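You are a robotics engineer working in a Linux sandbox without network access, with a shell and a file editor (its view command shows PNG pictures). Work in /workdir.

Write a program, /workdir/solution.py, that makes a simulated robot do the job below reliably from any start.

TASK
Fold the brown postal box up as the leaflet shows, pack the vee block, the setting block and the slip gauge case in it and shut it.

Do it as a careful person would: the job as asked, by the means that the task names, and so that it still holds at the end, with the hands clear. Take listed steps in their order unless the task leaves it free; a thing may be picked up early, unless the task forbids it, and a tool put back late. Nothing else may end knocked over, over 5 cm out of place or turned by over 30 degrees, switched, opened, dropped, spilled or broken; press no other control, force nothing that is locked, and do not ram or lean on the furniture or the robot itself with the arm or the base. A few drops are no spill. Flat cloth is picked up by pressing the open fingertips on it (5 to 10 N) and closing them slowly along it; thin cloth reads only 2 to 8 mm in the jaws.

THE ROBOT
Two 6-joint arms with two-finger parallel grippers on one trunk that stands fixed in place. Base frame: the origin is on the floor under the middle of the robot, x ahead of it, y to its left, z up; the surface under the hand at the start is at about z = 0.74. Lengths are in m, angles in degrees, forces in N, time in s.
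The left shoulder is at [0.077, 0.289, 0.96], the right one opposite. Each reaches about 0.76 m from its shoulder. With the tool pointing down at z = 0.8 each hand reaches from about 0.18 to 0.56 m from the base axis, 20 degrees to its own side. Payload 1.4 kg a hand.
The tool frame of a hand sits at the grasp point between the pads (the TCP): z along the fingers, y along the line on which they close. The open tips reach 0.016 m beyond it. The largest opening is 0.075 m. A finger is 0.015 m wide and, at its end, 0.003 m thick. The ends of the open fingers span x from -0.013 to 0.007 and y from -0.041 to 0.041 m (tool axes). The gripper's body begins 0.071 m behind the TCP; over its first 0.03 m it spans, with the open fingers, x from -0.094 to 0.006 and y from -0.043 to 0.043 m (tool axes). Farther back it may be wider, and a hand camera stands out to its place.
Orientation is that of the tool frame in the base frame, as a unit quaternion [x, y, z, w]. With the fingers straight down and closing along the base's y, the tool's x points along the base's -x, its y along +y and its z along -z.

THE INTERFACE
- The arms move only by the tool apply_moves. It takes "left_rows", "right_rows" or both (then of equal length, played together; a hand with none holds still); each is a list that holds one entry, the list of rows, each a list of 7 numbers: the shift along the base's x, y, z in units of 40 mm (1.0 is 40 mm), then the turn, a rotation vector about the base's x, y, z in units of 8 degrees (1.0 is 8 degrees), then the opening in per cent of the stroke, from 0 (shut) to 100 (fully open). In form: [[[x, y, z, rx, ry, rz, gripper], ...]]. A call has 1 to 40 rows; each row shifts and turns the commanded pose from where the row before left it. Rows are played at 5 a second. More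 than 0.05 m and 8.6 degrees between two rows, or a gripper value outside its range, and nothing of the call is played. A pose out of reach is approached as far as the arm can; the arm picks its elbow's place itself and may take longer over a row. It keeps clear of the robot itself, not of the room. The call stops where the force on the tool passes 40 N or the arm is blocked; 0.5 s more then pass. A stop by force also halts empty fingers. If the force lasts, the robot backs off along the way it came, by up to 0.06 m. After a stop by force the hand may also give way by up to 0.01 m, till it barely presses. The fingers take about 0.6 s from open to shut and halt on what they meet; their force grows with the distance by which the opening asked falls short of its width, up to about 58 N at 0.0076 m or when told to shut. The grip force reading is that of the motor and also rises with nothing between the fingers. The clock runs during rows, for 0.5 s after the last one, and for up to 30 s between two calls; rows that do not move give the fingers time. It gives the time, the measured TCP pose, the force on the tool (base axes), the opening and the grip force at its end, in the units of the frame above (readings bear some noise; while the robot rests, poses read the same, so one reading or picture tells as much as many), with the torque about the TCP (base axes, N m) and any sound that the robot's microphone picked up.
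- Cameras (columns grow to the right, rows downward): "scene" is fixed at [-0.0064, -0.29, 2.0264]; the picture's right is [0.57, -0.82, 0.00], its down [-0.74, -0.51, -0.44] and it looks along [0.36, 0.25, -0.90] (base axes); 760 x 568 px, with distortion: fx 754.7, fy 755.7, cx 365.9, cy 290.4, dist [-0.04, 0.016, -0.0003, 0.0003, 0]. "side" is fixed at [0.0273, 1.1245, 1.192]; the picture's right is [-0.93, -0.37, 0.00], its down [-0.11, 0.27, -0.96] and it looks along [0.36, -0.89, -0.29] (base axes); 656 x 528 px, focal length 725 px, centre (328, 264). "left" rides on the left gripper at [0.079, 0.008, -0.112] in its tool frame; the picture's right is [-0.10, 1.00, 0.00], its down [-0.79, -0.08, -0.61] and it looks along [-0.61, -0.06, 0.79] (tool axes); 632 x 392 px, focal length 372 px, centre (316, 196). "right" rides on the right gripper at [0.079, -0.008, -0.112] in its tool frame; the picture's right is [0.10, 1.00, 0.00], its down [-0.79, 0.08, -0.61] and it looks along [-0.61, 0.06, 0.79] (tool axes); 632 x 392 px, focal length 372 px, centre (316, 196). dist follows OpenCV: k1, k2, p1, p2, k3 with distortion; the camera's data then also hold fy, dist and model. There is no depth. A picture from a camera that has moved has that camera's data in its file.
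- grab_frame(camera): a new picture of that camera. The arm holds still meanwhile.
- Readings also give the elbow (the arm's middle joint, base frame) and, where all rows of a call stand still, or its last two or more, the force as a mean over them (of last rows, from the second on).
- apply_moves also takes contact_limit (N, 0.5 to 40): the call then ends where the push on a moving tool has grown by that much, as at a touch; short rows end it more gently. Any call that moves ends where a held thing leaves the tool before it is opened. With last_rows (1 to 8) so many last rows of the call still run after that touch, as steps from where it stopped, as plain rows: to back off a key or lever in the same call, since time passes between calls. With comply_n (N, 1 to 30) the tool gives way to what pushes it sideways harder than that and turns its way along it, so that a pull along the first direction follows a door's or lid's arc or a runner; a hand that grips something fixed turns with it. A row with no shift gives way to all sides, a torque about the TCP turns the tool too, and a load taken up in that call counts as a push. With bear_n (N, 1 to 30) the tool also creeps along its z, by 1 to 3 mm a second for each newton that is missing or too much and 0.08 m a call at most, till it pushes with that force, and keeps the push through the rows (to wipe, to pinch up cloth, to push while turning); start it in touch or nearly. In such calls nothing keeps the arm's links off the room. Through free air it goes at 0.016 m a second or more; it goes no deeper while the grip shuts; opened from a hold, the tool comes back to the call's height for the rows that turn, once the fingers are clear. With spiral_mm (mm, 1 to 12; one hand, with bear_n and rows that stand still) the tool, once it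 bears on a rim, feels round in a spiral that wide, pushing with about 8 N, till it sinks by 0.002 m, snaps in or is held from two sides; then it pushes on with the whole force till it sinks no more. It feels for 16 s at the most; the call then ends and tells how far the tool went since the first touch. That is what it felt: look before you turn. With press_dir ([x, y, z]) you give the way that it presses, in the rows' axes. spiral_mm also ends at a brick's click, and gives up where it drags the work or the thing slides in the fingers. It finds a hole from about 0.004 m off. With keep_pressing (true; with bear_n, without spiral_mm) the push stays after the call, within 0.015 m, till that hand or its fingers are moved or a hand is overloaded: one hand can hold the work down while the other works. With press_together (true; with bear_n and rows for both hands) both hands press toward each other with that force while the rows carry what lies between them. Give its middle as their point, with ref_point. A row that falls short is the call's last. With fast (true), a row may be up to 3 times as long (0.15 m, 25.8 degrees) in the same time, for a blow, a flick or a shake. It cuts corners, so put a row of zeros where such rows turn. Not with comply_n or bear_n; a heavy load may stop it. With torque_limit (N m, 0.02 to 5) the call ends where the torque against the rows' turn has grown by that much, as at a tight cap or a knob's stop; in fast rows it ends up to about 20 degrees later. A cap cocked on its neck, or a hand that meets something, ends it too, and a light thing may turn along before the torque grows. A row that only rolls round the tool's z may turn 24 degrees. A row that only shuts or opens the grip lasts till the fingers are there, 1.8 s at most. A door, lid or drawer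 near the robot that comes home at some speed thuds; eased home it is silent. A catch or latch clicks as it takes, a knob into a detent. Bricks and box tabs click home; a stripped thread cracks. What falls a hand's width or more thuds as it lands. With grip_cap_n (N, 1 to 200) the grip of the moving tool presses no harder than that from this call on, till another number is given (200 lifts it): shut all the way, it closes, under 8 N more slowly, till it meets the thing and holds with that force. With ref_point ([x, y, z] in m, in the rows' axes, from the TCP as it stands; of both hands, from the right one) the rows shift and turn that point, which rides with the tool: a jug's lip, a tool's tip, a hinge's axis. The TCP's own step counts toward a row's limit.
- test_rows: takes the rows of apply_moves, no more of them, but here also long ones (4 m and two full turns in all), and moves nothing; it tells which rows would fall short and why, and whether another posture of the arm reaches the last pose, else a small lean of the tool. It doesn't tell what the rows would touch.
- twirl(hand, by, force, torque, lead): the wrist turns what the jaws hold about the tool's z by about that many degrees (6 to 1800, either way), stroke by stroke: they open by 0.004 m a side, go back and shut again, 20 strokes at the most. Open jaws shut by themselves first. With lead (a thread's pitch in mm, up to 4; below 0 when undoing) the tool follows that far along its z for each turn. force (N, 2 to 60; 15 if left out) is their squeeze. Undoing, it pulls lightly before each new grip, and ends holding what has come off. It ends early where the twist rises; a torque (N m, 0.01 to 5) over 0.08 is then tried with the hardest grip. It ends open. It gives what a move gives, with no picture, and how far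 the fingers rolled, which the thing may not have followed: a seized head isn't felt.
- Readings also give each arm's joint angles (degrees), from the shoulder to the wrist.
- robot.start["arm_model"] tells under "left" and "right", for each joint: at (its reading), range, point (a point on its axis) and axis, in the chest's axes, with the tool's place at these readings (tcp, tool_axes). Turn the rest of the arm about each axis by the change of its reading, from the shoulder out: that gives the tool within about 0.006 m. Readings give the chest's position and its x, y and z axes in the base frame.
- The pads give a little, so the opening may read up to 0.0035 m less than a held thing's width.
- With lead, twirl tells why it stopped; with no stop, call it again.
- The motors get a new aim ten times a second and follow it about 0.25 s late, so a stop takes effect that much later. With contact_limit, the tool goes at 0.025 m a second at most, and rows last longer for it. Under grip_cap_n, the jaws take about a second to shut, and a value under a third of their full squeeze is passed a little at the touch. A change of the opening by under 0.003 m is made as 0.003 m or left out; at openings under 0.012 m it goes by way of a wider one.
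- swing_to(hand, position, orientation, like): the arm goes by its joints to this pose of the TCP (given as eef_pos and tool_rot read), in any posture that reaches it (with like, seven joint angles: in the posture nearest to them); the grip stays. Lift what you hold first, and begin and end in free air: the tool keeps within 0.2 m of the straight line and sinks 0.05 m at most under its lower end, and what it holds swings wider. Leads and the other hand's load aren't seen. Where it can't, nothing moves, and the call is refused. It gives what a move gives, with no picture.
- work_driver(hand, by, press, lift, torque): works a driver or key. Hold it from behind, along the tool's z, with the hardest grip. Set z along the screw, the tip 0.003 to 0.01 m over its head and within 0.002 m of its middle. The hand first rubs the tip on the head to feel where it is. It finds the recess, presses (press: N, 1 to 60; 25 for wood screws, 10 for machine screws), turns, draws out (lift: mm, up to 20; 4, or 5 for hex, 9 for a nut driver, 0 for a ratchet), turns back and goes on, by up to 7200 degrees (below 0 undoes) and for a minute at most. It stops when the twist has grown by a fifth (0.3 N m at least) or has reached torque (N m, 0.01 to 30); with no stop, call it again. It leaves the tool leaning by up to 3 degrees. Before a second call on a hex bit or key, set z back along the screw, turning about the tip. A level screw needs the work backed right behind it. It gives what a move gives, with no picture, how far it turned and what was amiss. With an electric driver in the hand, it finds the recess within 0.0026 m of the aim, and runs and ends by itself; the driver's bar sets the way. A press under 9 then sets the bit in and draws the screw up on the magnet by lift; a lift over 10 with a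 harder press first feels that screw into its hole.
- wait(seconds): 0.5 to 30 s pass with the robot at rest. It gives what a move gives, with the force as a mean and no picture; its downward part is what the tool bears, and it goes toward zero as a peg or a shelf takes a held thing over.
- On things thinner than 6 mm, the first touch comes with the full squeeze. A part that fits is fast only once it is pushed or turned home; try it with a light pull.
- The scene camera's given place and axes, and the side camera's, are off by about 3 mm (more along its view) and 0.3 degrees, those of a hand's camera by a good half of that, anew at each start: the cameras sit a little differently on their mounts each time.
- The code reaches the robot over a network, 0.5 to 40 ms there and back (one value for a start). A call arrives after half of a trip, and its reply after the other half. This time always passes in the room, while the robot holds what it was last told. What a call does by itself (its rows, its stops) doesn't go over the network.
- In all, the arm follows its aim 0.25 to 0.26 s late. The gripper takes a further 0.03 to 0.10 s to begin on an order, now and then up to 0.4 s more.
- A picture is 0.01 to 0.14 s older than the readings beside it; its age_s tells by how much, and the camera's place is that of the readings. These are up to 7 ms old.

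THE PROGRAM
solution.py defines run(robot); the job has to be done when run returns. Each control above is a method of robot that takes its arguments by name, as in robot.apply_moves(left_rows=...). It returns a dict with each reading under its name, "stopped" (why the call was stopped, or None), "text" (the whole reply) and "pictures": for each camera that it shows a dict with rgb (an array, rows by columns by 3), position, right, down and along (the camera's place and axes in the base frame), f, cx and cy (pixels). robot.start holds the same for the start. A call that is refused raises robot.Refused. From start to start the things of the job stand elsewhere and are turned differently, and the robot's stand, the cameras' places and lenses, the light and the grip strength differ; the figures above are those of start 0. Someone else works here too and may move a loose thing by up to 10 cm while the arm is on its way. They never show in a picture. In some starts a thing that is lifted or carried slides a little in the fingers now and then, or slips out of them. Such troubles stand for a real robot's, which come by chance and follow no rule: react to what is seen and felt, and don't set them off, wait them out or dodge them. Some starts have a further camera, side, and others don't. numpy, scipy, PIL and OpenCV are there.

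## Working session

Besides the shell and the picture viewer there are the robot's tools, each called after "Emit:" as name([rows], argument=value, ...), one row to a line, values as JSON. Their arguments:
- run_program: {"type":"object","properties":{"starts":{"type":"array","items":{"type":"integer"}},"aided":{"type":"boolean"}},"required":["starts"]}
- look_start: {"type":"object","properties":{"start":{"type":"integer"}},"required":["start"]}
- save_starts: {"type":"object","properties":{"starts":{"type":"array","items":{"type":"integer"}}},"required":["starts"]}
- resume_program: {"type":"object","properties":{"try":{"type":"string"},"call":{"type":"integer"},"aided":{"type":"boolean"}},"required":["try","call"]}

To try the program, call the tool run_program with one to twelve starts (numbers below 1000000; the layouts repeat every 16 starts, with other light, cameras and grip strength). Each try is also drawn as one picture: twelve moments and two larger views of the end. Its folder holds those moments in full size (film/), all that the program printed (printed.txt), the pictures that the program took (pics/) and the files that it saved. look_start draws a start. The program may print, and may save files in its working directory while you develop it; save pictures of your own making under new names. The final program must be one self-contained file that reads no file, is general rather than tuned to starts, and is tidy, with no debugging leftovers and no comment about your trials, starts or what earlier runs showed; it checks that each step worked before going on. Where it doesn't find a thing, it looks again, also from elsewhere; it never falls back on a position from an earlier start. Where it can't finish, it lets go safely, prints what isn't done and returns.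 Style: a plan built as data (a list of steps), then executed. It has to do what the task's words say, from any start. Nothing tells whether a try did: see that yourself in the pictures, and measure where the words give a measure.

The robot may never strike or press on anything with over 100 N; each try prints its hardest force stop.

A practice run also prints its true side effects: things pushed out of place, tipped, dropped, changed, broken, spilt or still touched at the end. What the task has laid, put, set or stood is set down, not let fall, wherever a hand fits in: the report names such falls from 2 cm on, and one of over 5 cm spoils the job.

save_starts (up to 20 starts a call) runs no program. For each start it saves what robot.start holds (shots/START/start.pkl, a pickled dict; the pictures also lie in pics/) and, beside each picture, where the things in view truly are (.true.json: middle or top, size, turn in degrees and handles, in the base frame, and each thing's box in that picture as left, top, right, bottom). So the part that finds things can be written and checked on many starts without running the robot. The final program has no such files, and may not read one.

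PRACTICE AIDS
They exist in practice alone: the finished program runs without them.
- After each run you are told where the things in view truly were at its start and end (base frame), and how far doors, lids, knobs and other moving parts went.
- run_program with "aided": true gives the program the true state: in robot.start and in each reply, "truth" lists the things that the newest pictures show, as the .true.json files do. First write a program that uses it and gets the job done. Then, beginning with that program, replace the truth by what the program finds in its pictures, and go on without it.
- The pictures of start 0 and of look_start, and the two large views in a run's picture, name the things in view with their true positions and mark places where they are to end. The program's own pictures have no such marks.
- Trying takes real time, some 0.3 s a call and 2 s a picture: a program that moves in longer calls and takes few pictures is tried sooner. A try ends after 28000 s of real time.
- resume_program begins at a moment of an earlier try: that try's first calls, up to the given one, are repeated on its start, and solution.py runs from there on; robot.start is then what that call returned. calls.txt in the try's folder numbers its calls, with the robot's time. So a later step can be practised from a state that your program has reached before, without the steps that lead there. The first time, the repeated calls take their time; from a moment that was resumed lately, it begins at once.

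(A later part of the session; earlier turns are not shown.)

```bash
cd /workdir; cat dev/core.py dev/model.py dev/shape.py
```

```text
import math
import re
from itertools import product
from typing import NamedTuple

import cv2
import numpy as np
from scipy.sparse.csgraph import dijkstra
from scipy.spatial.distance import cdist
from scipy.spatial.transform import Rotation
from scipy.ndimage import map_coordinates

HANDS = ('left', 'right')
TABLE_Z = 0.74
CARD = 0.003
TIP = 0.016
STROKE = 0.075
UP = np.array([0.0, 0.0, 1.0])
DOWN = np.diag([-1.0, 1.0, -1.0])
rad, deg = np.radians, np.degrees


def spin(vector):
    angle = math.hypot(*vector) + 1e-12
    K = cross_matrix(vector) / angle
    return np.eye(3) + math.sin(angle) * K + (1 - math.cos(angle)) * K @ K


def unspin(R):
    return Rotation.from_matrix(R).as_rotvec()


def about(axis, degrees):
    return spin(np.array(axis, float) * rad(degrees))


def Rx(d): return about((1, 0, 0), d)
def Ry(d): return about((0, 1, 0), d)
def Rz(d): return about((0, 0, 1), d)


def unit(v):
    v = np.asarray(v, float)
    return v / np.maximum(np.linalg.norm(v, axis=-1, keepdims=True), 1e-12)


def wrap(a):
    return (a + np.pi) % (2 * np.pi) - np.pi


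def orthonormal(R):
    u, _, vt = np.linalg.svd(R)
    return u @ vt


def cross_matrix(a):
    return np.array([[0, -a[2], a[1]], [a[2], 0, -a[0]], [-a[1], a[0], 0]])


def other(hand):
    return HANDS[1 - HANDS.index(hand)]


class Trouble(Exception):
    """A step did not work."""


class Chain:
    """Kinematics of one arm."""

    def __init__(self, model, chest):
        self.used = [i for i, r in enumerate(model['range']) if r[1] > r[0]]
        self.q0 = rad(np.array(model['at'])[self.used])
        self.limits = rad(np.array(model['range'])[self.used])
        self.points = np.array(model['point'])[self.used] + chest
        self.axes = unit(np.array(model['axis'])[self.used])
        self.p0 = np.array(model['tcp']) + chest
        self.R0 = orthonormal(np.array(model['tool_axes']).T)
        self.K = np.array([cross_matrix(a) for a in self.axes])
        self.KK = self.K @ self.K
        a, b = self.axes[4], self.axes[5]
        s = np.linalg.lstsq(np.c_[a, -b], self.points[5] - self.points[4], rcond=None)[0]
        wrist = self.points[5] + s[1] * b
        self.wrist = self.R0.T @ (wrist - self.p0)
        self.foot = self.points[0] * [1, 1, 0]
        side = unit(self.axes[1] * [1, 1, 0])
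        out = np.cross(side, UP)
        flat = lambda p: complex((p - self.foot) @ out, p[2])
        self.shoulder = flat(self.points[1])
        self.links = np.diff([flat(p) for p in (*self.points[1:4], wrist)])
        self.azimuth0 = np.arctan2(out[1], out[0])
        self.bend0 = np.arcsin(self.R0[:, 2] @ side)
        along = unit(self.R0[:, 2] - side * (self.R0[:, 2] @ side))
        self.pitch0 = np.arctan2(along[2], along @ out)
        hinge = np.cross(along, side)
        self.roll0 = np.arctan2(hinge @ self.R0[:, 1], hinge @ self.R0[:, 0])
        self.signs = np.sign([self.axes[0, 2], -1, -self.axes[2] @ side, -self.axes[3] @ side,
                              self.axes[4] @ hinge, -self.axes[5] @ self.R0[:, 2]])

    def forward(self, q):
        """Tool place and axes, and each joint's point and axis, for rows of joint angles."""
        q = np.asarray(q, float)
        R = np.broadcast_to(np.eye(3), q.shape[:-1] + (3, 3))
        t = np.zeros(q.shape[:-1] + (3,))
        points, axes = [], []
        for i in range(6):
            points.append(R @ self.points[i] + t)
            axes.append(R @ self.axes[i])
            d = (q[..., i] - self.q0[i])[..., None, None]
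            R = R @ (np.eye(3) + np.sin(d) * self.K[i] + (1 - np.cos(d)) * self.KK[i])
            t = points[-1] - R @ self.points[i]
        return R @ self.p0 + t, R @ self.R0, np.stack(points, -2), np.stack(axes, -2)

    def inverse(self, p, R):
        """Elbow-up joint angles for rows of poses, and how far each lies beyond the arm's length."""
        wrist = p + R @ self.wrist
        azimuth = np.arctan2(wrist[..., 1] - self.foot[1], wrist[..., 0] - self.foot[0])
        out = np.stack([np.cos(azimuth), np.sin(azimuth), 0 * azimuth], -1)
        side = np.cross(UP, out)
        z = R[..., :, 2]
        lean = np.clip((z * side).sum(-1), -1, 1)
        along = unit(z - side * lean[..., None])
        pitch = wrap(np.arctan2(along[..., 2], (along * out).sum(-1)) - self.pitch0)
        hinge = np.cross(along, side)
        roll = np.arctan2((hinge * R[..., :, 1]).sum(-1), (hinge * R[..., :, 0]).sum(-1))
        span = (((wrist - self.foot) * out).sum(-1) + 1j * wrist[..., 2]
                - self.links[2] * np.exp(1j * pitch) - self.shoulder)
        a, b = np.abs(self.links[:2])
        d = np.clip(np.abs(span), abs(a - b) + 1e-4, a + b - 1e-6)
        upper = np.angle(span) + np.arccos((a * a + d * d - b * b) / (2 * a * d))
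        fore = np.angle(span) - np.arccos((b * b + d * d - a * a) / (2 * b * d))
        upper, fore = wrap(upper - np.angle(self.links[0])), wrap(fore - np.angle(self.links[1]))
        change = np.stack([azimuth - self.azimuth0, upper, fore - upper, pitch - fore,
                           np.arcsin(lean) - self.bend0, roll - self.roll0], -1)
        middle = self.limits.mean(1)
        return middle + wrap(self.q0 + self.signs * change - middle), np.abs(span) - d
from core import *


def mirrored(half):
    return half + [(-u, v) for u, v in half[::-1]]


def flipped(points):
    return [(-u, v) for u, v in points[::-1]]


# The blank in mm, as it lies flat: u runs across it, v towards the lid. name: (parent, crease, outline)
PANELS = {
    'base': (None, None, mirrored([(81.5, -71.5), (81.5, 71.5)])),
    'front': ('base', ((81.5, -71.5), (-81.5, -71.5)), mirrored([(81.5, -109.7), (81.5, -71.5)])),
    'top': ('front', ((79, -109.7), (-79, -109.7)), mirrored([(79, -116.4), (79, -109.7)])),
    'inner': ('top', ((79, -116.4), (-79, -116.4)),
              mirrored([(28, -152), (30, -155), (60, -155), (62, -152), (77, -152), (79, -116.4)])),
    'back': ('base', ((-81.5, 71.5), (81.5, 71.5)), mirrored([(81.5, 71.5), (81.5, 109.5)])),
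    'lid': ('back', ((-77, 109.5), (77, 109.5)), mirrored([(77, 109.5), (77, 114), (77, 238), (77, 242.8)])),
    'flap': ('lid', ((-72, 242.8), (72, 242.8)), mirrored([(72, 242.8), (61, 273)])),
}
for _name, _parent, _crease, _outline in (
        ('side', 'base', [(81.5, 68.1), (81.5, -68.1)], [(81.5, -68.1), (119.7, -68.1), (119.7, 68.1), (81.5, 68.1)]),
        ('front ear', 'side+', [(118, -68.1), (84.5, -68.1)],
         [(84.5, -68.1), (84.5, -117), (108, -117), (118, -97), (118, -68.1)]),
        ('back ear', 'side+', [(84.5, 68.1), (118, 68.1)],
         [(84.5, 68.1), (118, 68.1), (118, 96), (109, 115.3), (84.5, 115.3)]),
        ('wing', 'lid', [(77, 238), (77, 114)],
         [(77, 114), (85, 119), (95, 129), (102, 139), (107, 150), (107, 226), (77, 238)])):
    PANELS[_name + '+'] = (_parent, _crease, _outline)
    PANELS[_name + '-'] = (_parent.replace('+', '-'), flipped(_crease), flipped(_outline))
SLOTS = [[(27, -62.8), (63, -62.8), (63, -66.8), (27, -66.8)], [(-63, -62.8), (-27, -62.8), (-27, -66.8), (-63, -66.8)]]
CREASES = [name for name in PANELS if name != 'base']
NAMES = list(PANELS)


def on_blank(points):
    points = np.array(points, float) / 1000
    return np.concatenate([points, np.full(points.shape[:-1] + (1,), CARD / 2)], -1)


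HINGES = {name: (on_blank(PANELS[name][1]).mean(0), unit(np.diff(on_blank(PANELS[name][1]), axis=0)[0]))
          for name in CREASES}


def panel_frame(name, angles):
    """A panel's turn and shift from the flat blank, in the box's frame."""
    if name == 'base':
        return np.eye(3), np.zeros(3)
    middle, way = HINGES[name]
    turn = about(way, angles.get(name, 0.0))
    R, t = panel_frame(PANELS[name][0], angles)
    return R @ turn, R @ (middle - turn @ middle) + t


def fold(angles):
    return {name: panel_frame(name, angles) for name in NAMES}


def carries(crease, name):
    while name is not None and name != crease:
        name = PANELS[name][0]
    return name is not None


def edge_samples(step=0.004):
    """Points along all edges: place, direction, panel, and the crease they lie on (0 for a cut edge)."""
    rows = []
    for i, name in enumerate(NAMES):
        loops = [PANELS[name][2]] + (SLOTS if name == 'base' else [])
        for loop in map(on_blank, loops):
            for a, b in zip(loop, np.roll(loop, -1, 0)):
                length = np.linalg.norm(b - a)
                if length < 0.0038:
                    continue
                n = max(1, round(length / step))
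                for p in a + (b - a) * ((np.arange(n) + 0.5) / n)[:, None]:
                    on = 0
                    for k, other in enumerate(NAMES[1:], 1):
                        if name in (other, PANELS[other][0]):
                            c, d = on_blank(PANELS[other][1])
                            s = np.clip((p - c) @ (d - c) / ((d - c) @ (d - c)), 0, 1)
                            if np.linalg.norm(c + s * (d - c) - p) < 0.0006:
                                on = k
                    if on in (0, i):
                        rows.append((p, (b - a) / length, i, on))
    return [np.array(column) for column in zip(*rows)]


EDGE_POINT, EDGE_WAY, EDGE_PANEL, EDGE_CREASE = edge_samples()
CARRIES = np.array([[carries(crease, name) for crease in CREASES] for name in NAMES])
HULLS = [cv2.convexHull(on_blank(PANELS[name][2])[:, :2].astype(np.float32))[:, 0].astype(float) for name in NAMES]


def inside(hull, points):
    """How far points lie inside a convex outline (below zero outside)."""
    ways = unit(np.roll(hull, -1, 0) - hull)
    d = points[..., None, :] - hull
    return (ways[:, 0] * d[..., 1] - ways[:, 1] * d[..., 0]).min(-1)


def first_panel(placed, eye, rays):
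    """For rays from the eye (box frame): how many ray lengths away the first panel is, and which it is."""
    nearest, which = np.full(len(rays), np.inf), np.full(len(rays), -1)
    for i, name in enumerate(NAMES):
        R, t = placed[name]
        origin, d = R.T @ (eye - t), rays @ R
        with np.errstate(divide='ignore', invalid='ignore'):
            s = (CARD / 2 + np.sign(origin[2] - CARD / 2) * CARD / 2 - origin[2]) / d[:, 2]
            hit = (s > 0) & (s < nearest) & (inside(HULLS[i], origin[:2] + s[:, None] * d[:, :2]) > 0)
        nearest[hit], which[hit] = s[hit], i
    return nearest, which
from vision import *

# Balls that stand for the hand, in mm: tool x, y, z and radius. A finger's y is counted out from its pad.
FINGER_BALLS = np.array([
    [4, 1.4, 14.5, 1.6], [-3.5, 1.4, 14.5, 1.6], [3, 2.5, 3, 3], [-12, 2.5, 3, 3], [2, 4, -11, 4.5], [-20, 4, -11, 4.5],
    [-1, 7, -26, 7.5], [-16, 7, -26, 7.5], [-31, 7, -28, 7.5], [-4, 13, -46, 12], [-26, 13, -46, 12],
    [-48, 11, -44, 11], [-68, 12, -51, 10], [-86, 12, -55, 10], [-6, 16, -62, 13], [-82, 16, -62, 13]]) / 1000
HAND_BALLS = np.array([
    [-44, 0, -90, 33], [-44, 0, -115, 33], [-44, 0, -140, 35], [-44, 0, -166, 40],
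    [-18, 30, -72, 19], [-18, -30, -72, 19], [-70, 30, -72, 19], [-70, -30, -72, 19], [-14, 0, -72, 19],
    [-74, 0, -72, 19], [0, 0, -114, 10], [20, 0, -114, 10], [40, 0, -114, 11], [60, 0, -114, 12],
    [83, 0, -117, 24]]) / 1000
LINK_RADII = np.array([40, 45, 40, 55, 42, 36, 36, 36, 36, 40, 40]) / 1000
RADII = np.r_[FINGER_BALLS[:, 3], FINGER_BALLS[:, 3], HAND_BALLS[:, 3], LINK_RADII]
HAND_COUNT = len(RADII) - len(LINK_RADII)
BALL_DEPTH = np.r_[TIP - FINGER_BALLS[:, 2], TIP - FINGER_BALLS[:, 2], np.ones(len(HAND_BALLS) + len(LINK_RADII))]
COARSE = (RADII > 0.005) | (BALL_DEPTH < 0.002)
CHEST = np.array([[-0.15, -0.42, 0.75], [0.17, 0.42, 0.825]])


def arm_balls(chain, posture, opening):
    """Centres of balls that cover an arm, for rows of postures: fingers, hand, wrist, links."""
    p, R, points, axes = posture
    spread = np.broadcast_to(opening, p.shape[:-1])[..., None, None] * np.array([0, 0.5, 0])
    finger = FINGER_BALLS[:, :3] + spread
    local = np.concatenate([finger, finger * [1, -1, 1], HAND_BALLS[:, :3] + 0 * spread], -2)
    shoulder, elbow, knuckle = points[..., 1, :], points[..., 2, :], points[..., 3, :]
    wrist = p + R @ chain.wrist
    fore = knuckle - elbow
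    crook = np.cross(unit(fore), axes[..., 1, :]) * 0.06
    links = [(wrist + knuckle) / 2, knuckle, wrist + unit(points[..., 4, :] - wrist) * 0.055, elbow]
    links += [elbow + s * fore + (1 - s) * crook for s in (0.2, 0.35, 0.5, 0.65, 0.8)]
    links += [shoulder + s * (elbow - shoulder) for s in (0.4, 0.7)]
    return np.concatenate([p[..., None, :] + local @ np.swapaxes(R, -1, -2), np.stack(links, -2)], -2)


def panel_gaps(placed, centres, names=NAMES):
    """How far points (box frame) are from the nearest of these panels."""
    gap = np.full(centres.shape[:-1], np.inf)
    for name in names:
        R, t = placed[name]
        local = (centres - t) @ R
        gap = np.minimum(gap, np.hypot(np.maximum(-inside(HULLS[NAMES.index(name)], local[..., :2]), 0),
                                       np.maximum(np.abs(local[..., 2] - CARD / 2) - CARD / 2, 0)))
    return gap


def block_gaps(corners, points):
    return np.linalg.norm(np.maximum(np.maximum(corners[0] - points, points - corners[1]), 0), axis=-1)
```

```bash
cd /workdir; cat dev/vision.py
```

```text
from model import *


class View:
    """One picture with its lens, its colours measured against the table's green, and where it was taken from."""

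    def __init__(self, name, picture, q=None, opening=None, cast=None):
        self.name, self.q, self.opening = name, q, opening
        self.rgb = picture['rgb']
        self.R = orthonormal(np.array([picture['right'], picture['down'], picture['along']]).T)
        self.t = np.array(picture['position'], float)
        self.given = (self.R, self.t)
        self.f = np.array([picture['f'], picture.get('fy', picture['f'])])
        self.c = np.array([picture['cx'], picture['cy']])
        self.dist = np.array(picture['dist'], float) if picture.get('dist') is not None else np.zeros(5)
        self.size = np.array(self.rgb.shape[1::-1])
        sharp = cv2.GaussianBlur(self.rgb.astype(np.float32), (0, 0), 0.7) + 4
        soft = cv2.GaussianBlur(self.rgb.astype(np.float32), (0, 0), 1.1) + 4
        self.red = np.log(sharp[..., 0])
        self.light = np.log(sharp.mean(-1))
        warm, yellow = np.log(soft[..., 0] / soft[..., 1]), np.log(soft[..., 1] / soft[..., 2])
        self.cast = self.table_colour(warm, yellow, soft[..., 1] > 35, cast)
        self.warm, self.yellow = warm - self.cast[0], yellow - self.cast[1]
        self.card = (np.clip((self.warm - 0.22) / 0.08, 0, 1) * np.clip((0.52 - self.warm) / 0.06, 0, 1)
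                     * np.clip((self.yellow + 0.02) / 0.06, 0, 1))
        self.table = np.clip((0.13 - self.warm) / 0.06, 0, 1) * np.clip((self.yellow + 0.14) / 0.05, 0, 1)

    @staticmethod
    def table_colour(warm, yellow, lit, earlier):
        green = lit & (yellow - 1.6 * warm > 0.3) & (warm < 0.02)
        if earlier is not None and green.sum() < 3000:
            return earlier
        if green.sum() < 200:
            return np.array([-0.15, 0.2])
        return np.array([np.median(warm[green]), np.median(yellow[green])])

    def project(self, points):
        d = (np.asarray(points) - self.t) @ self.R
        depth = np.maximum(d[..., 2], 1e-3)
        x, y = d[..., 0] / depth, d[..., 1] / depth
        k1, k2, p1, p2, k3 = self.dist
        r2 = np.minimum(x * x + y * y, 1.5)
        k = 1 + r2 * (k1 + r2 * (k2 + r2 * k3))
        return np.stack([x * k + 2 * p1 * x * y + p2 * (r2 + 2 * x * x),
                         y * k + p1 * (r2 + 2 * y * y) + 2 * p2 * x * y], -1) * self.f + self.c

    def rays(self, pixels):
        lens = np.array([[self.f[0], 0, self.c[0]], [0, self.f[1], self.c[1]], [0, 0, 1]])
        xy = cv2.undistortPoints(np.array(pixels, float).reshape(-1, 1, 2), lens, self.dist)[:, 0]
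        return np.c_[xy, np.ones(len(xy))] @ self.R.T

    def holds(self, pixels, margin=2):
        return ((pixels >= margin) & (pixels <= self.size - 1 - margin)).all(-1)

    @staticmethod
    def sample(image, pixels):
        return map_coordinates(image, [pixels[..., 1], pixels[..., 0]], order=1, mode='nearest')


# The outline of a finger as its camera sees it, in mm: tool x, distance out from its pad, tool z.
FINGER = np.array([[5.5, 22.6, -48.5], [5.5, 19.7, -41.5], [5.5, 16, -32.5], [5.5, 11.7, -22.5], [5.5, 6.9, -9.5],
                   [5.5, 5.1, 1.5], [5.5, 2.7, 14.5], [5.5, 0, 14.5], [-5.3, 0, 14.5], [-10.7, 0, 8.5],
                   [-17.8, 0, 0.5], [-25.5, 0, -11.5], [-33.6, 0, -23.5]]) / 1000

SLACK = rad([0.1, 0.1, 0.12, 0.25, 0.25, 0.4])


class World:
    """What is known of the arms' errors, the cameras' errors and the box, with its uncertainty."""

    def __init__(self, chains):
        self.chains = chains
        spreads = {'box': [1.0, 1.0, 3.0], 'creases': rad([0.3] * len(CREASES)), 'play': np.ones(6)}
        for name in ('scene', 'side'):
            spreads[name] = [0.004, 0.004, 0.008, *rad([0.35] * 3)]
        for hand in HANDS:
            spreads[hand] = [0.0012, 0.0012, 0.002, *rad([0.15] * 3)]
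            spreads[hand + ' joints'] = rad([1.0, 0.8, 1.2, 2.5, 2.0, 2.5])
            spreads[hand + ' slack'] = SLACK
            spreads[hand + ' foot'] = [0.011, 0.011, 0.003, 0.01, 0.01, 0.001]
        ends = np.cumsum([len(s) for s in spreads.values()])
        self.at = {name: slice(end - len(s), end) for (name, s), end in zip(spreads.items(), ends)}
        self.x = np.zeros(ends[-1])
        self.P = np.diag(np.concatenate(list(spreads.values())) ** 2)

    def reset(self, index, value, spread):
        self.x[index] = value
        self.P[index, :] = 0
        self.P[:, index] = 0
        self.P[index, index] = np.diag(np.square(spread)) if isinstance(index, slice) else spread ** 2

    def loosen(self, shift, turn):
        i = self.at['box']
        self.P[i, i] += np.diag([shift, shift, rad(turn)]) ** 2

    def expect(self, **creases):
        for name, (angle, spread) in creases.items():
            self.reset(self.at['creases'].start + CREASES.index(name), rad(angle), rad(spread))

    def angles(self):
        return dict(zip(CREASES, deg(self.x[self.at['creases']])))

    def box(self, x=None):
        u, v, yaw = (self.x if x is None else x)[self.at['box']]
        return Rz(deg(yaw)), np.array([u, v, TABLE_Z])

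    def joint_error(self, hand):
        return self.x[self.at[hand + ' joints']] + self.x[self.at[hand + ' slack']]

    def foot(self, hand):
        """The turn and shift by which a whole arm stands off its place."""
        error, shoulder = self.x[self.at[hand + ' foot']], self.chains[hand].points[1]
        return spin(error[3:]), shoulder + error[:3] - spin(error[3:]) @ shoulder

    def arm(self, hand, q):
        """Where the tool and the joints truly are at these readings."""
        p, R, points, axes = self.chains[hand].forward(q + self.joint_error(hand))
        turn, shift = self.foot(hand)
        return p @ turn.T + shift, turn @ R, points @ turn.T + shift, axes @ turn.T

    def aim(self, view):
        """Put the view's camera where it truly is; return how its shift and turn against the box follow the state."""
        R, t = view.given
        J = np.zeros((6, len(self.x)))
        mount = self.x[self.at[view.name]] + self.x[self.at['play']]
        if view.name in HANDS:
            p0, R0 = self.chains[view.name].forward(view.q)[:2]
            p1, R1, points, axes = self.arm(view.name, view.q)
            R, t = R1 @ R0.T @ R, p1 + R1 @ R0.T @ (t - p0)
            J[:, self.at[view.name + ' joints']] = np.vstack([np.cross(axes, t - points).T, axes.T])
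            J[:, self.at[view.name + ' slack']] = J[:, self.at[view.name + ' joints']]
            J[:, self.at[view.name + ' foot']] = np.block([[np.eye(3), -cross_matrix(t - points[1])], [0 * R, np.eye(3)]])
        J[:, self.at[view.name]] = J[:, self.at['play']] = np.kron(np.eye(2), R)
        view.R, view.t = R @ spin(mount[3:]), t + R @ mount[:3]
        i = self.at['box'].start
        J[0, i] = J[1, i + 1] = J[5, i + 2] = -1
        J[:3, i + 2] = -np.cross(UP, view.t - self.box()[1])
        return J

    def fit_mount(self, view):
        """Learn from the outline of the open fingers how a hand's camera sits."""
        p, R = self.chains[view.name].forward(view.q)[:2]
        parts = (np.arange(3)[:, None, None] + 0.5) / 3
        outlines = [((FINGER + [0, STROKE / 2, 0]) * [1, s, 1]) @ R.T + p for s in (-1, 1)]
        points = np.concatenate([(o[:-1] + np.diff(o, axis=0) * parts).reshape(-1, 3) for o in outlines])
        ways = np.concatenate([np.tile(unit(np.diff(o, axis=0)), (3, 1)) for o in outlines])

        def seen(mount, points):
            view.R, view.t = view.given[0] @ spin(mount[3:]), view.given[1] + view.given[0] @ mount[:3]
            return view.project(points)

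        at = self.at[view.name]
        mount, prior = np.zeros(6), np.linalg.inv(self.P[at, at])
        layers = np.exp(view.light) / np.exp(view.light).mean(), 2 * view.warm
        for reach in (14, 10, 7, 5, 4, 3, 3):
            pixels = seen(mount, points)
            normal = unit(seen(mount, points + 0.001 * ways) - pixels)[:, ::-1] * [1, -1]
            H = np.stack([((seen(mount + 1e-5 * e, points) - pixels) * normal).sum(1) / 1e-5 for e in np.eye(6)], 1)
            s = np.arange(-reach - 1, reach + 1.1, 0.5)
            line = np.stack([view.sample(layer, pixels[:, None] + s[:, None] * normal[:, None]) for layer in layers], -1)
            offset, strength = peaks(np.linalg.norm(line[:, 4:] - line[:, :-4], axis=-1)
                                     * (1 - 0.3 * (s[2:-2] / reach) ** 2), s[2:-2])
            step, information = robust_step(H[strength > 0.08], offset[strength > 0.08], 0.3 * reach, prior, -mount)
            mount = mount + step
        self.x[at], self.P[at, at] = mount, np.linalg.inv(information)

    def edges(self, view):
        """The box's edges that the view should show."""
        Rb, tb = self.box()
        angles = self.angles()
        placed = fold(angles)
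        R = np.array([placed[n][0] for n in NAMES])[EDGE_PANEL]
        t = np.array([placed[n][1] for n in NAMES])[EDGE_PANEL]
        p = np.einsum('nij,nj->ni', R, EDGE_POINT) + t
        way = np.einsum('nij,nj->ni', R, EDGE_WAY)
        face = R[:, :, 2]
        out = np.cross(way, face)
        eye = Rb.T @ (view.t - tb)
        across = unit(np.cross(way, p - eye))
        across *= np.sign((across * out).sum(1))[:, None]
        p = p + face * np.sign((face * across).sum(1))[:, None] * CARD / 2
        bent = np.array([1e3] + [abs(angles[n]) for n in CREASES])[EDGE_CREASE] > 30
        reach = np.linalg.norm(p - eye, axis=1)
        pixel = (reach / view.f[0])[:, None]
        front, _ = first_panel(placed, eye, p - eye - across * pixel)
        _, behind = first_panel(placed, eye, p - eye + across * pixel * 3)
        points = p @ Rb.T + tb
        pixels = view.project(points)
        keep = bent & ((1 - front) * reach < 0.006) & view.holds(pixels, 3) & ((points - view.t) @ view.R[:, 2] > 0.03)
        keep &= np.abs((unit(p - eye) * way).sum(1)) < 0.95
        tangent = unit(view.project(points + 0.001 * way @ Rb.T) - pixels)
        normal = np.c_[tangent[:, 1], -tangent[:, 0]]
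        normal *= np.sign(((view.project(points + 0.001 * across @ Rb.T) - pixels) * normal).sum(1))[:, None]
        hinges = []
        for name in CREASES:
            R, t = placed[name]
            hinges.append((on_blank(PANELS[name][1]) @ R.T + t) @ Rb.T + tb)
        hinges = np.array(hinges)
        swing = np.cross(unit(hinges[:, 1] - hinges[:, 0]), points[keep, None] - hinges[:, 0])
        swing *= CARRIES[EDGE_PANEL[keep]][..., None]
        return points[keep], pixels[keep], normal[keep], swing, behind[keep] < 0, np.flatnonzero(keep)

    def slopes(self, view, points, normal, swing=None):
        """How points move along picture normals with the state."""
        J = self.aim(view)
        pixels = view.project(points)
        by_point = np.stack([((view.project(points + 1e-4 * e) - pixels) * normal).sum(1) / 1e-4 for e in np.eye(3)], 1)
        H = -np.c_[by_point, np.cross(points - view.t, by_point)] @ J
        if swing is not None:
            H[:, self.at['creases']] = np.einsum('nki,ni->nk', swing, by_point)
        return H

    def fit(self, view):
        """Pull the model's edges onto the picture's and learn from it. Returns how many edges agreed, of how many."""
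        self.reset(self.at['play'], 0, [0.0006] * 3 + [0.003] * 3)
        x0, prior = self.x.copy(), np.linalg.inv(self.P)
        P, agreed, seen = self.P, 0, 0
        for shrink in (1, 1, 0.8, 0.6, 0.45, 0.3, 0.2, 0.12, 0.06, 0, 0, 0):
            self.aim(view)
            points, pixels, normal, swing, free, index = self.edges(view)
            if free.sum() < 8:
                break
            H = self.slopes(view, points, normal, swing)
            reach = np.clip(2.5 * shrink * np.sqrt(np.einsum('ni,ij,nj->n', H, self.P, H)), 3, 60)
            offset, found = outline_offsets(view, pixels, normal, reach)
            found &= free
            seen = free.sum()
            H, offset, reach = H[found], offset[found], reach[found]
            step = np.zeros(len(x0))
            for _ in range(4):
                miss = offset - H @ step
                weight = 1 / (1 + (miss / (0.4 * reach)) ** 2) ** 2 / (0.35 * reach) ** 2
                information = prior + H.T @ (H * weight[:, None])
                step = np.linalg.solve(information, H.T @ (weight * offset) + prior @ (x0 - self.x))
            self.x += step
            P, agreed = np.linalg.inv(information), (np.abs(offset - H @ step) < 1.2).sum()
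        self.P = (P + P.T) / 2
        self.aim(view)
        return agreed, seen


def outline_offsets(view, pixels, normal, reach):
    """Along each normal, where card gives way to table."""
    far = int(np.ceil(reach.max())) + 4
    s = np.arange(-far, far + 0.1, 0.5)
    line = pixels[:, None] + s[:, None] * normal[:, None]
    card, table, red = (view.sample(image, line) for image in (view.card, view.table, view.red))
    s, middle = s[8:-8], slice(8, -8)
    shifted = lambda a, k: a[:, 8 + k:a.shape[1] - 8 + k]
    score = (np.maximum(shifted(card, -5), shifted(card, -8)) * np.maximum(shifted(table, 4), shifted(table, 8))
             * (shifted(np.exp(red), -2) - shifted(np.exp(red), 2)) / shifted(np.exp(red), -4))
    score = score * (np.abs(s) <= reach[:, None]) * view.holds(line[:, middle]) * (1 - 0.4 * (s / reach[:, None]) ** 2)
    k = np.clip(score.argmax(1), 1, len(s) - 2)
    a, b, c = (score[np.arange(len(k)), k + d] for d in (-1, 0, 1))
    return s[k] + 0.5 * np.clip(0.5 * (a - c) / np.minimum(a - 2 * b + c, -1e-6), -1, 1), b > 0.08


def peaks(score, s):
    """Where along s each row of scores is highest, and how high."""
    k = np.clip(score.argmax(1), 1, len(s) - 2)
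    a, b, c = (score[np.arange(len(k)), k + d] for d in (-1, 0, 1))
    return s[k] + (s[1] - s[0]) * np.clip(0.5 * (a - c) / np.minimum(a - 2 * b + c, -1e-6), -1, 1), b


def robust_step(H, offset, scale, prior, pull):
    """The change of state that explains most of the offsets, and the information that it rests on."""
    step = np.zeros(len(pull))
    for _ in range(5):
        weight = 1 / (1 + ((offset - H @ step) / scale) ** 2) ** 2 / scale ** 2
        information = prior + H.T @ (H * weight[:, None])
        step = np.linalg.solve(information, H.T @ (weight * offset) + prior @ pull)
    return step, information
```

```bash
cd /workdir; cat dev/motion.py
```

```text
from shape import *

LAG = rad([0.35, 1.1, 0.8, 0.7, 0.75, 0.65])
STIFFNESS = np.array([80.0, 80, 80, 10, 10, 10])
ROOMY = 16


class Key(NamedTuple):
    """A pose on a hand's way: the point between the fingertips, the tool's axes, and how to get there."""
    tip: np.ndarray
    R: np.ndarray
    opening: float
    push: np.ndarray = np.zeros(3)
    twist: np.ndarray = np.zeros(3)
    pace: float = 1.0
    pause: int = 0
    note: str = ''
    squeeze: float = 30.0

    def within(self, frame):
        R, t = frame
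        return self._replace(tip=R @ self.tip + t, R=R @ self.R, push=R @ self.push, twist=R @ self.twist)

    def but(self, opening=None, back=0.0, shift=(0, 0, 0), **changes):
        """A plain key near this one; lengths in mm."""
        return Key(self.tip + (np.array(shift) - back * self.R[:, 2]) / 1000, self.R,
                   self.opening if opening is None else opening / 1000, **changes)


def columns(keys, *fields):
    return [np.array([getattr(key, field) for key in keys]) for field in fields]


class Arm:
    def __init__(self, name, start):
        self.name = name
        self.chain = Chain(start['arm_model'][name], np.array(start['chest position']))
        self.read(start)
        self.forget()

    def read(self, reply):
        coarse = rad(np.array(reply[self.name + '_joint angles'])[self.chain.used])
        p, R, points, axes = self.chain.forward(coarse)
        J = np.cross(axes, p - points).T
        miss = np.array(reply[self.name + '_eef_pos']) - p
        self.q = coarse + J.T @ np.linalg.solve(J @ J.T + 0.01 * np.eye(3), miss)
        self.opening = reply[self.name + '_gripper_width']
        self.force = np.array(reply[self.name + '_ft_force'])

    def forget(self):
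        """Take the measured pose for the commanded one."""
        self.goal, self.command, self.grip = self.q, self.chain.forward(self.q)[:2], self.opening
        self.lag, self.key = np.zeros(6), None

    def push(self):
        """The force of the fingertips, from how far the joints have given way."""
        p, R, points, axes = self.chain.forward(self.q)
        give = np.cross(axes, p + TIP * R[:, 2] - points) / STIFFNESS[:, None]
        return np.linalg.lstsq(give, self.goal - self.q, rcond=None)[0]

    def friction(self, q):
        p, R, points, axes = self.chain.forward(q)
        masses = np.vstack([points[2:], p + R @ [-0.04, 0, -0.09]]) - points[1]
        load = [12.5, 7.25, 2.25, 4, 6] @ np.cross(masses, UP) @ axes[1]
        return LAG * [1, 0.55 + abs(load) / 14, 1, 1, 1, 1]

    def row(self, q, opening, longest):
        """The row that brings the joints to q in spite of their friction."""
        self.lag = np.clip(self.lag + (q - self.goal) / rad(0.2), -1, 1) if (q != self.goal).any() else self.lag
        p, R = self.chain.forward(np.clip(q + self.lag * self.friction(q), *(self.chain.limits + [0.02, -0.02]).T))[:2]
        shift, turn = p - self.command[0], deg(unspin(R @ self.command[1].T))
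        shift *= min(1, longest * 0.049 / (np.linalg.norm(shift) + 1e-12))
        turn *= min(1, longest * 8.5 / (np.linalg.norm(turn) + 1e-12))
        self.goal, self.grip = q, opening
        self.command = (self.command[0] + shift, spin(rad(turn)) @ self.command[1])
        return [*(shift / 0.04).tolist(), *(turn / 8).tolist(), float(np.clip(opening / STROKE * 100, 0, 100))]


class Body:
    """Moves the arms to true poses, allowing for the errors of their readings and the softness of their joints."""

    def __init__(self, robot):
        self.robot = robot
        self.arms = {hand: Arm(hand, robot.start) for hand in HANDS}
        self.world = World({hand: arm.chain for hand, arm in self.arms.items()})
        self.casts, self.blocks, self.load = {}, {}, None
        self.reply = robot.start

    def take(self, reply):
        self.reply = reply
        for arm in self.arms.values():
            arm.read(reply)

    def view(self, camera):
        picture = self.robot.grab_frame(camera=camera)
        self.truth = picture.get('truth')
        arm = self.arms.get(camera)
        view = View(camera, picture['pictures'][camera], arm and arm.q, arm and arm.opening, self.casts.get(camera))
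        self.casts[camera] = view.cast
        return view

    def key_at(self, hand, q):
        p, R = self.world.arm(hand, q)[:2]
        return Key(p + TIP * R[:, 2], R, self.arms[hand].grip)

    def measured(self, hand):
        return self.key_at(hand, self.arms[hand].q)

    def wanted(self, hand):
        return self.arms[hand].key or self.key_at(hand, self.arms[hand].goal)

    def readings(self, hand, tip, R):
        """The joint readings at true poses, and how far each lies beyond the arm's length."""
        turn, shift = self.world.foot(hand)
        q, over = self.arms[hand].chain.inverse((tip - TIP * R[..., 2] - shift) @ turn, turn.T @ R)
        return q - self.world.joint_error(hand), over

    def solve(self, hand, tip, R, push=None, twist=None):
        """Joint angles to ask for, and by how many degrees they keep within their ranges."""
        chain = self.arms[hand].chain
        asked, over = self.readings(hand, tip, R)
        if push is not None:
            points, axes = self.world.arm(hand, asked)[2:]
            moments = np.cross(tip[..., None, :] - points, push[..., None, :]) + twist[..., None, :]
            asked = asked + (moments * axes).sum(-1) / STIFFNESS
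        margin = deg(np.minimum(asked - chain.limits[:, 0], chain.limits[:, 1] - asked)) - [0, 0, 18, 0, 0, 0]
        return asked, np.where(over > 1e-5, -20 - 1000 * over, margin.min(-1) - 2)

    def joints(self, hand, keys):
        return self.solve(hand, *columns(keys, 'tip', 'R', 'push', 'twist'))

    def balls(self, hand, q=None, opening=None):
        arm = self.arms[hand]
        q, opening = (arm.q, arm.opening) if q is None else (q, opening)
        return arm_balls(arm.chain, self.world.arm(hand, q), opening)

    def told_balls(self, hand, q, opening):
        """The arm as the robot's own guard against collisions sees it."""
        chain = self.arms[hand].chain
        return arm_balls(chain, chain.forward(q), opening)

    def claim(self, hand):
        """The room that an arm takes now."""
        return np.stack([self.balls(hand), self.told_balls(hand, self.arms[hand].goal, self.arms[hand].grip)])

    def gaps(self, hand, asked, opening, partner=None, centres=None, box=None, touch=None):
        """Room to spare, in mm, for each row of joint angles. The fingers may meet the panels in `touch`."""
        told = self.told_balls(hand, asked, opening)
        centres = self.balls(hand, asked, opening) if centres is None else centres
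        column = self.arms[hand].chain.foot + [[0, 0, 0.8], [0, 0, 1.0]]
        (Rb, tb), placed = box or (self.world.box(), fold(self.world.angles()))
        far = BALL_DEPTH > (0 if touch is None else 0.05)
        apart, radii = centres[:, far], RADII[far]
        gaps = {'table': apart[..., 2] - radii - TABLE_Z + 0.002,
                'box': panel_gaps(placed, (apart - tb) @ Rb) - radii + 0.004,
                'chest': np.minimum(block_gaps(CHEST, told) - 0.021, block_gaps(CHEST, centres) - 0.005) - RADII,
                'shoulder': (block_gaps(column, told) - RADII)[:, :HAND_COUNT] - 0.075,
                'upper arm': np.linalg.norm(told[:, HAND_COUNT - 1, None] - told[:, -2:], axis=-1) - 0.085}
        if touch is not None:
            near = ~far & (BALL_DEPTH > 0.005)
            others = [name for name in NAMES if name not in touch]
            gaps['fingers'] = 3 * (panel_gaps(placed, (centres[:, near] - tb) @ Rb, others) - RADII[near])
        for name, (R, t, corners) in self.blocks.items():
            gaps[name] = block_gaps(corners, (centres - t) @ R) - RADII - 0.003
        if partner is not None:
            gaps['other arm'] = arm_gaps(centres, told, partner)[:, None]
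        return {name: 1000 * gap.min(-1) for name, gap in gaps.items()}

    def play(self, ways, **options):
        """Play rows of (joint angles, opening) for one hand or both."""
        count, first = max(len(way) for way in ways.values()), 0
        while first < count:
            rows = {hand + '_rows': [[self.arms[hand].row(*way[min(i, len(way) - 1)], 3 if 'fast' in options else 1)
                                      for i in range(first, min(first + 40, count))]] for hand, way in ways.items()}
            self.take(self.robot.apply_moves(**rows, **options))
            stopped = self.reply['stopped'] or ('a hand fell short' if 'out of reach' in self.reply['text'] else '')
            if stopped:
                for hand in ways:
                    self.arms[hand].forget()
                if self.load or 'left the tool' not in stopped:
                    raise Trouble(stopped)
            row = re.search(r'row (\d+)', stopped)
            first += max(1, int(row[1])) if row else 40

    def follow(self, paths, **options):
        """Go through lists of keys, with both hands in step if there are two lists."""
        rows = {hand: [self.wanted(hand)] for hand in paths}
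        for keys in zip(*paths.values()):
            legs = [(rows[hand][-1], key, unspin(key.R @ rows[hand][-1].R.T)) for hand, key in zip(paths, keys)]
            count = max(math.ceil(max(np.linalg.norm(b.tip - a.tip) / 0.012, deg(np.linalg.norm(turn)) / 5.5,
                                      np.linalg.norm(b.push - a.push) / 3, 0.01) / b.pace) for a, b, turn in legs)
            for hand, (a, b, turn) in zip(paths, legs):
                for s in np.arange(1, count) / count:
                    rows[hand].append(Key(a.tip + s * (b.tip - a.tip), spin(s * turn) @ a.R,
                                          *(x + s * (y - x) for x, y in zip(a[2:5], b[2:5]))))
                rows[hand] += [b] * (1 + max(key.pause for key in keys))
        ways = {}
        for hand, keys in rows.items():
            q, margin = self.joints(hand, keys[1:])
            if margin.min() < -1:
                raise Trouble(f'out of reach of the {hand} hand')
            ways[hand] = [(angles, key.opening) for angles, key in zip(q, keys[1:])]
        self.play(ways, **options)
        for hand, keys in rows.items():
            self.arms[hand].key = keys[-1]

    def settle(self, hand):
        """Nudge the joints that friction holds off their goals."""
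        arm = self.arms[hand]
        for _ in range(2):
            if np.linalg.norm(self.measured(hand).tip - self.key_at(hand, arm.goal).tip) < 0.0015:
                break
            miss = arm.goal - arm.q
            grow = np.where(miss * arm.lag > 0, np.minimum(np.abs(miss) / arm.friction(arm.q), 1), 0)
            arm.lag = np.where(np.abs(miss) > rad(0.12), np.sign(miss) * (1 + grow), 0)
            self.play({hand: [(arm.goal, arm.grip)] * 2})

    def route(self, hand, key):
        """Joint angles at the corners of a free way to the key."""
        arm, partner = self.arms[hand], self.claim(other(hand))
        here, box = self.key_at(hand, arm.goal), (self.world.box(), fold(self.world.angles()))
        opening = max(arm.grip, key.opening)

        def room(q, opening=opening):
            return np.min(list(self.gaps(hand, q, opening, partner, box=box).values()), axis=0)

        side = 1 if hand == 'left' else -1
        vias = [k.but(back=back, shift=shift) for k in (here, key)
                for back, shift in ((40, (0, 0, 20)), (0, (0, 0, 70)), (0, (-30, 0, 150)), (0, (0, 90 * side, 60)))]
        q, margin = self.joints(hand, [key, *vias, self.home(hand)])
        if margin[0] < -1:
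            raise Trouble(f'out of reach of the {hand} hand')
        nodes = np.vstack([arm.goal, q[margin >= -1]])
        chance = np.random.default_rng(0)
        pairs = chance.integers(len(nodes), size=(40, 2))
        nodes = np.vstack([nodes, np.clip(nodes[pairs].mean(1) + chance.normal(0, 0.3, (40, 6)),
                                          *(arm.chain.limits + [0.1, -0.1]).T)])
        ends = room(nodes)
        keep = (ends > ROOMY) | (np.arange(len(nodes)) < 2)
        nodes, ends = nodes[keep], np.minimum(ends[keep] - 2, ROOMY)
        lengths = cdist(nodes, nodes, 'seuclidean', V=[0.3, 0.3, 0.3, 1, 1, 2]) + 0.3
        while True:
            total, before = dijkstra(lengths, indices=1, return_predecessors=True)
            if np.isinf(total[0]):
                raise Trouble(f'no free way for the {hand} hand')
            chain = [0]
            while chain[-1] != 1:
                chain.append(before[chain[-1]])
            for a, b in zip(chain, chain[1:]):
                s = np.linspace(0, 1, 5 + int(lengths[a, b] * 9))
                need = np.minimum(np.minimum(ends[a] + 25 * s, ends[b] + 25 * (1 - s)), ROOMY)
                if (room(nodes[a] + s[:, None] * (nodes[b] - nodes[a])) < need).any():
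                    lengths[a, b] = lengths[b, a] = 0
                    break
            else:
                return nodes[chain]

    def travel(self, hand, key):
        """Go to a key through free air."""
        self.world.reset(self.world.at[hand + ' slack'], 0, SLACK)
        corners, rows = self.route(hand, key), []
        for a, b in zip(corners, corners[1:]):
            p, R = self.arms[hand].chain.forward(np.linspace(a, b, 11))[:2]
            turns = deg(np.linalg.norm(unspin(R[1:] @ R[:-1].transpose(0, 2, 1)), axis=1))
            count = math.ceil(10 * max(np.linalg.norm(np.diff(p, axis=0), axis=1).max() / 0.05, turns.max() / 13)) + 1
            rows += [a + s * (b - a) for s in np.minimum((np.arange(count) + 0.5) / (count - 1 + 1e-9), 1)]
        self.play({hand: [(q, key.opening) for q in rows + rows[-1:]]}, fast=True)
        self.arms[hand].key = key

    @staticmethod
    def home(hand):
        return Key(np.array([0.32, 0.36 if hand == 'left' else -0.36, 0.94]), DOWN, STROKE)

    def rate(self, hand, options, box, touch):
        """The room, in mm or degrees, that a hand has in each way of doing a thing, and the room that it takes."""
        (Rb, tb), count = box[0], len(options)
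        tip, R, opening, push, twist = (np.array([[key[i] for key in keys] for _, keys in options]) for i in range(5))
        tip, R = tip @ Rb.T + tb, Rb @ R
        asked, margin = self.solve(hand, tip, R, push @ Rb.T, twist @ Rb.T)
        room = np.where(np.abs(np.diff(asked[..., 5], axis=1)).max(1, initial=0) < 2.6, margin.min(1), -90)
        claims, self.why = [None] * count, ['joints'] * count
        for i in np.flatnonzero(room > 0):
            centres = self.balls(hand, self.readings(hand, tip[i], R[i])[0], opening[i])
            gaps = {'joints': room[i], **self.gaps(hand, asked[i], opening[i], None, centres, box, touch)}
            self.why[i] = min(gaps, key=lambda name: gaps[name].min())
            room[i] = gaps[self.why[i]].min()
            claims[i] = np.concatenate([centres, self.told_balls(hand, asked[i], opening[i])])
        return room, claims

    def choose(self, options, holds=None, hands=HANDS, frame=None, angles=None, touch=NAMES):
        """The best of several (cost, keys in the box's frame) ways to do one thing, and to hold the box meanwhile."""
        box = (frame or self.world.box(), fold({**self.world.angles(), **(angles or {})}))
        best = Choice(-np.inf, None, None, None)
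        for hand in hands:
            room, claims = self.rate(hand, options, box, touch)
            worth, why = merit(room, [cost for cost, _ in options]), self.why
            order = np.argsort(-worth)
            if not holds or worth.max() <= 0:
                best = max(best, Choice(worth.max(), hand, options[order[0]][1], None, why[order[0]]), key=lambda c: c.merit)
                continue
            own, taken = self.rate(other(hand), holds, box, ())
            free = np.flatnonzero(own > 0)
            held = np.array([[half[-1] for half in np.split(taken[k], 2)] for k in free])
            for i in order[:40 * bool(len(free))]:
                if worth[i] <= max(best.merit, 0):
                    break
                left = np.minimum(own[free], 1000 * arm_gaps(held[:, 0], held[:, 1], claims[i]))
                both = merit(np.minimum(left, room[i]), [options[i][0] + holds[k][0] for k in free])
                if both.max() > best.merit:
                    best = Choice(both.max(), hand, options[i][1], holds[free[both.argmax()]][1], f'{why[i]} {room[i]:.0f} pin {left[both.argmax()]:.0f}')
        return best


class Choice(NamedTuple):
    merit: float
    hand: str
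    keys: list
    hold: list
    why: str = ''


def arm_gaps(centres, told, partner):
    """The room between rows of one arm's postures and all that the other claims, truly and to the robot's guard."""
    gaps = []
    for mine, theirs, spare in zip((centres, told), np.split(partner, 2), (0.008, 0.018)):
        between = cdist(mine[:, COARSE].reshape(-1, 3), theirs[:, COARSE].reshape(-1, 3))
        between = (between - np.tile(RADII[COARSE], len(theirs))).min(1).reshape(len(mine), -1)
        gaps.append((between - RADII[COARSE]).min(1) - spare)
    return np.minimum(*gaps)


def merit(room, cost):
    """Above zero where there is room at all."""
    return np.where(room > 0, 100 + np.minimum(room, ROOMY) - cost, room)
```

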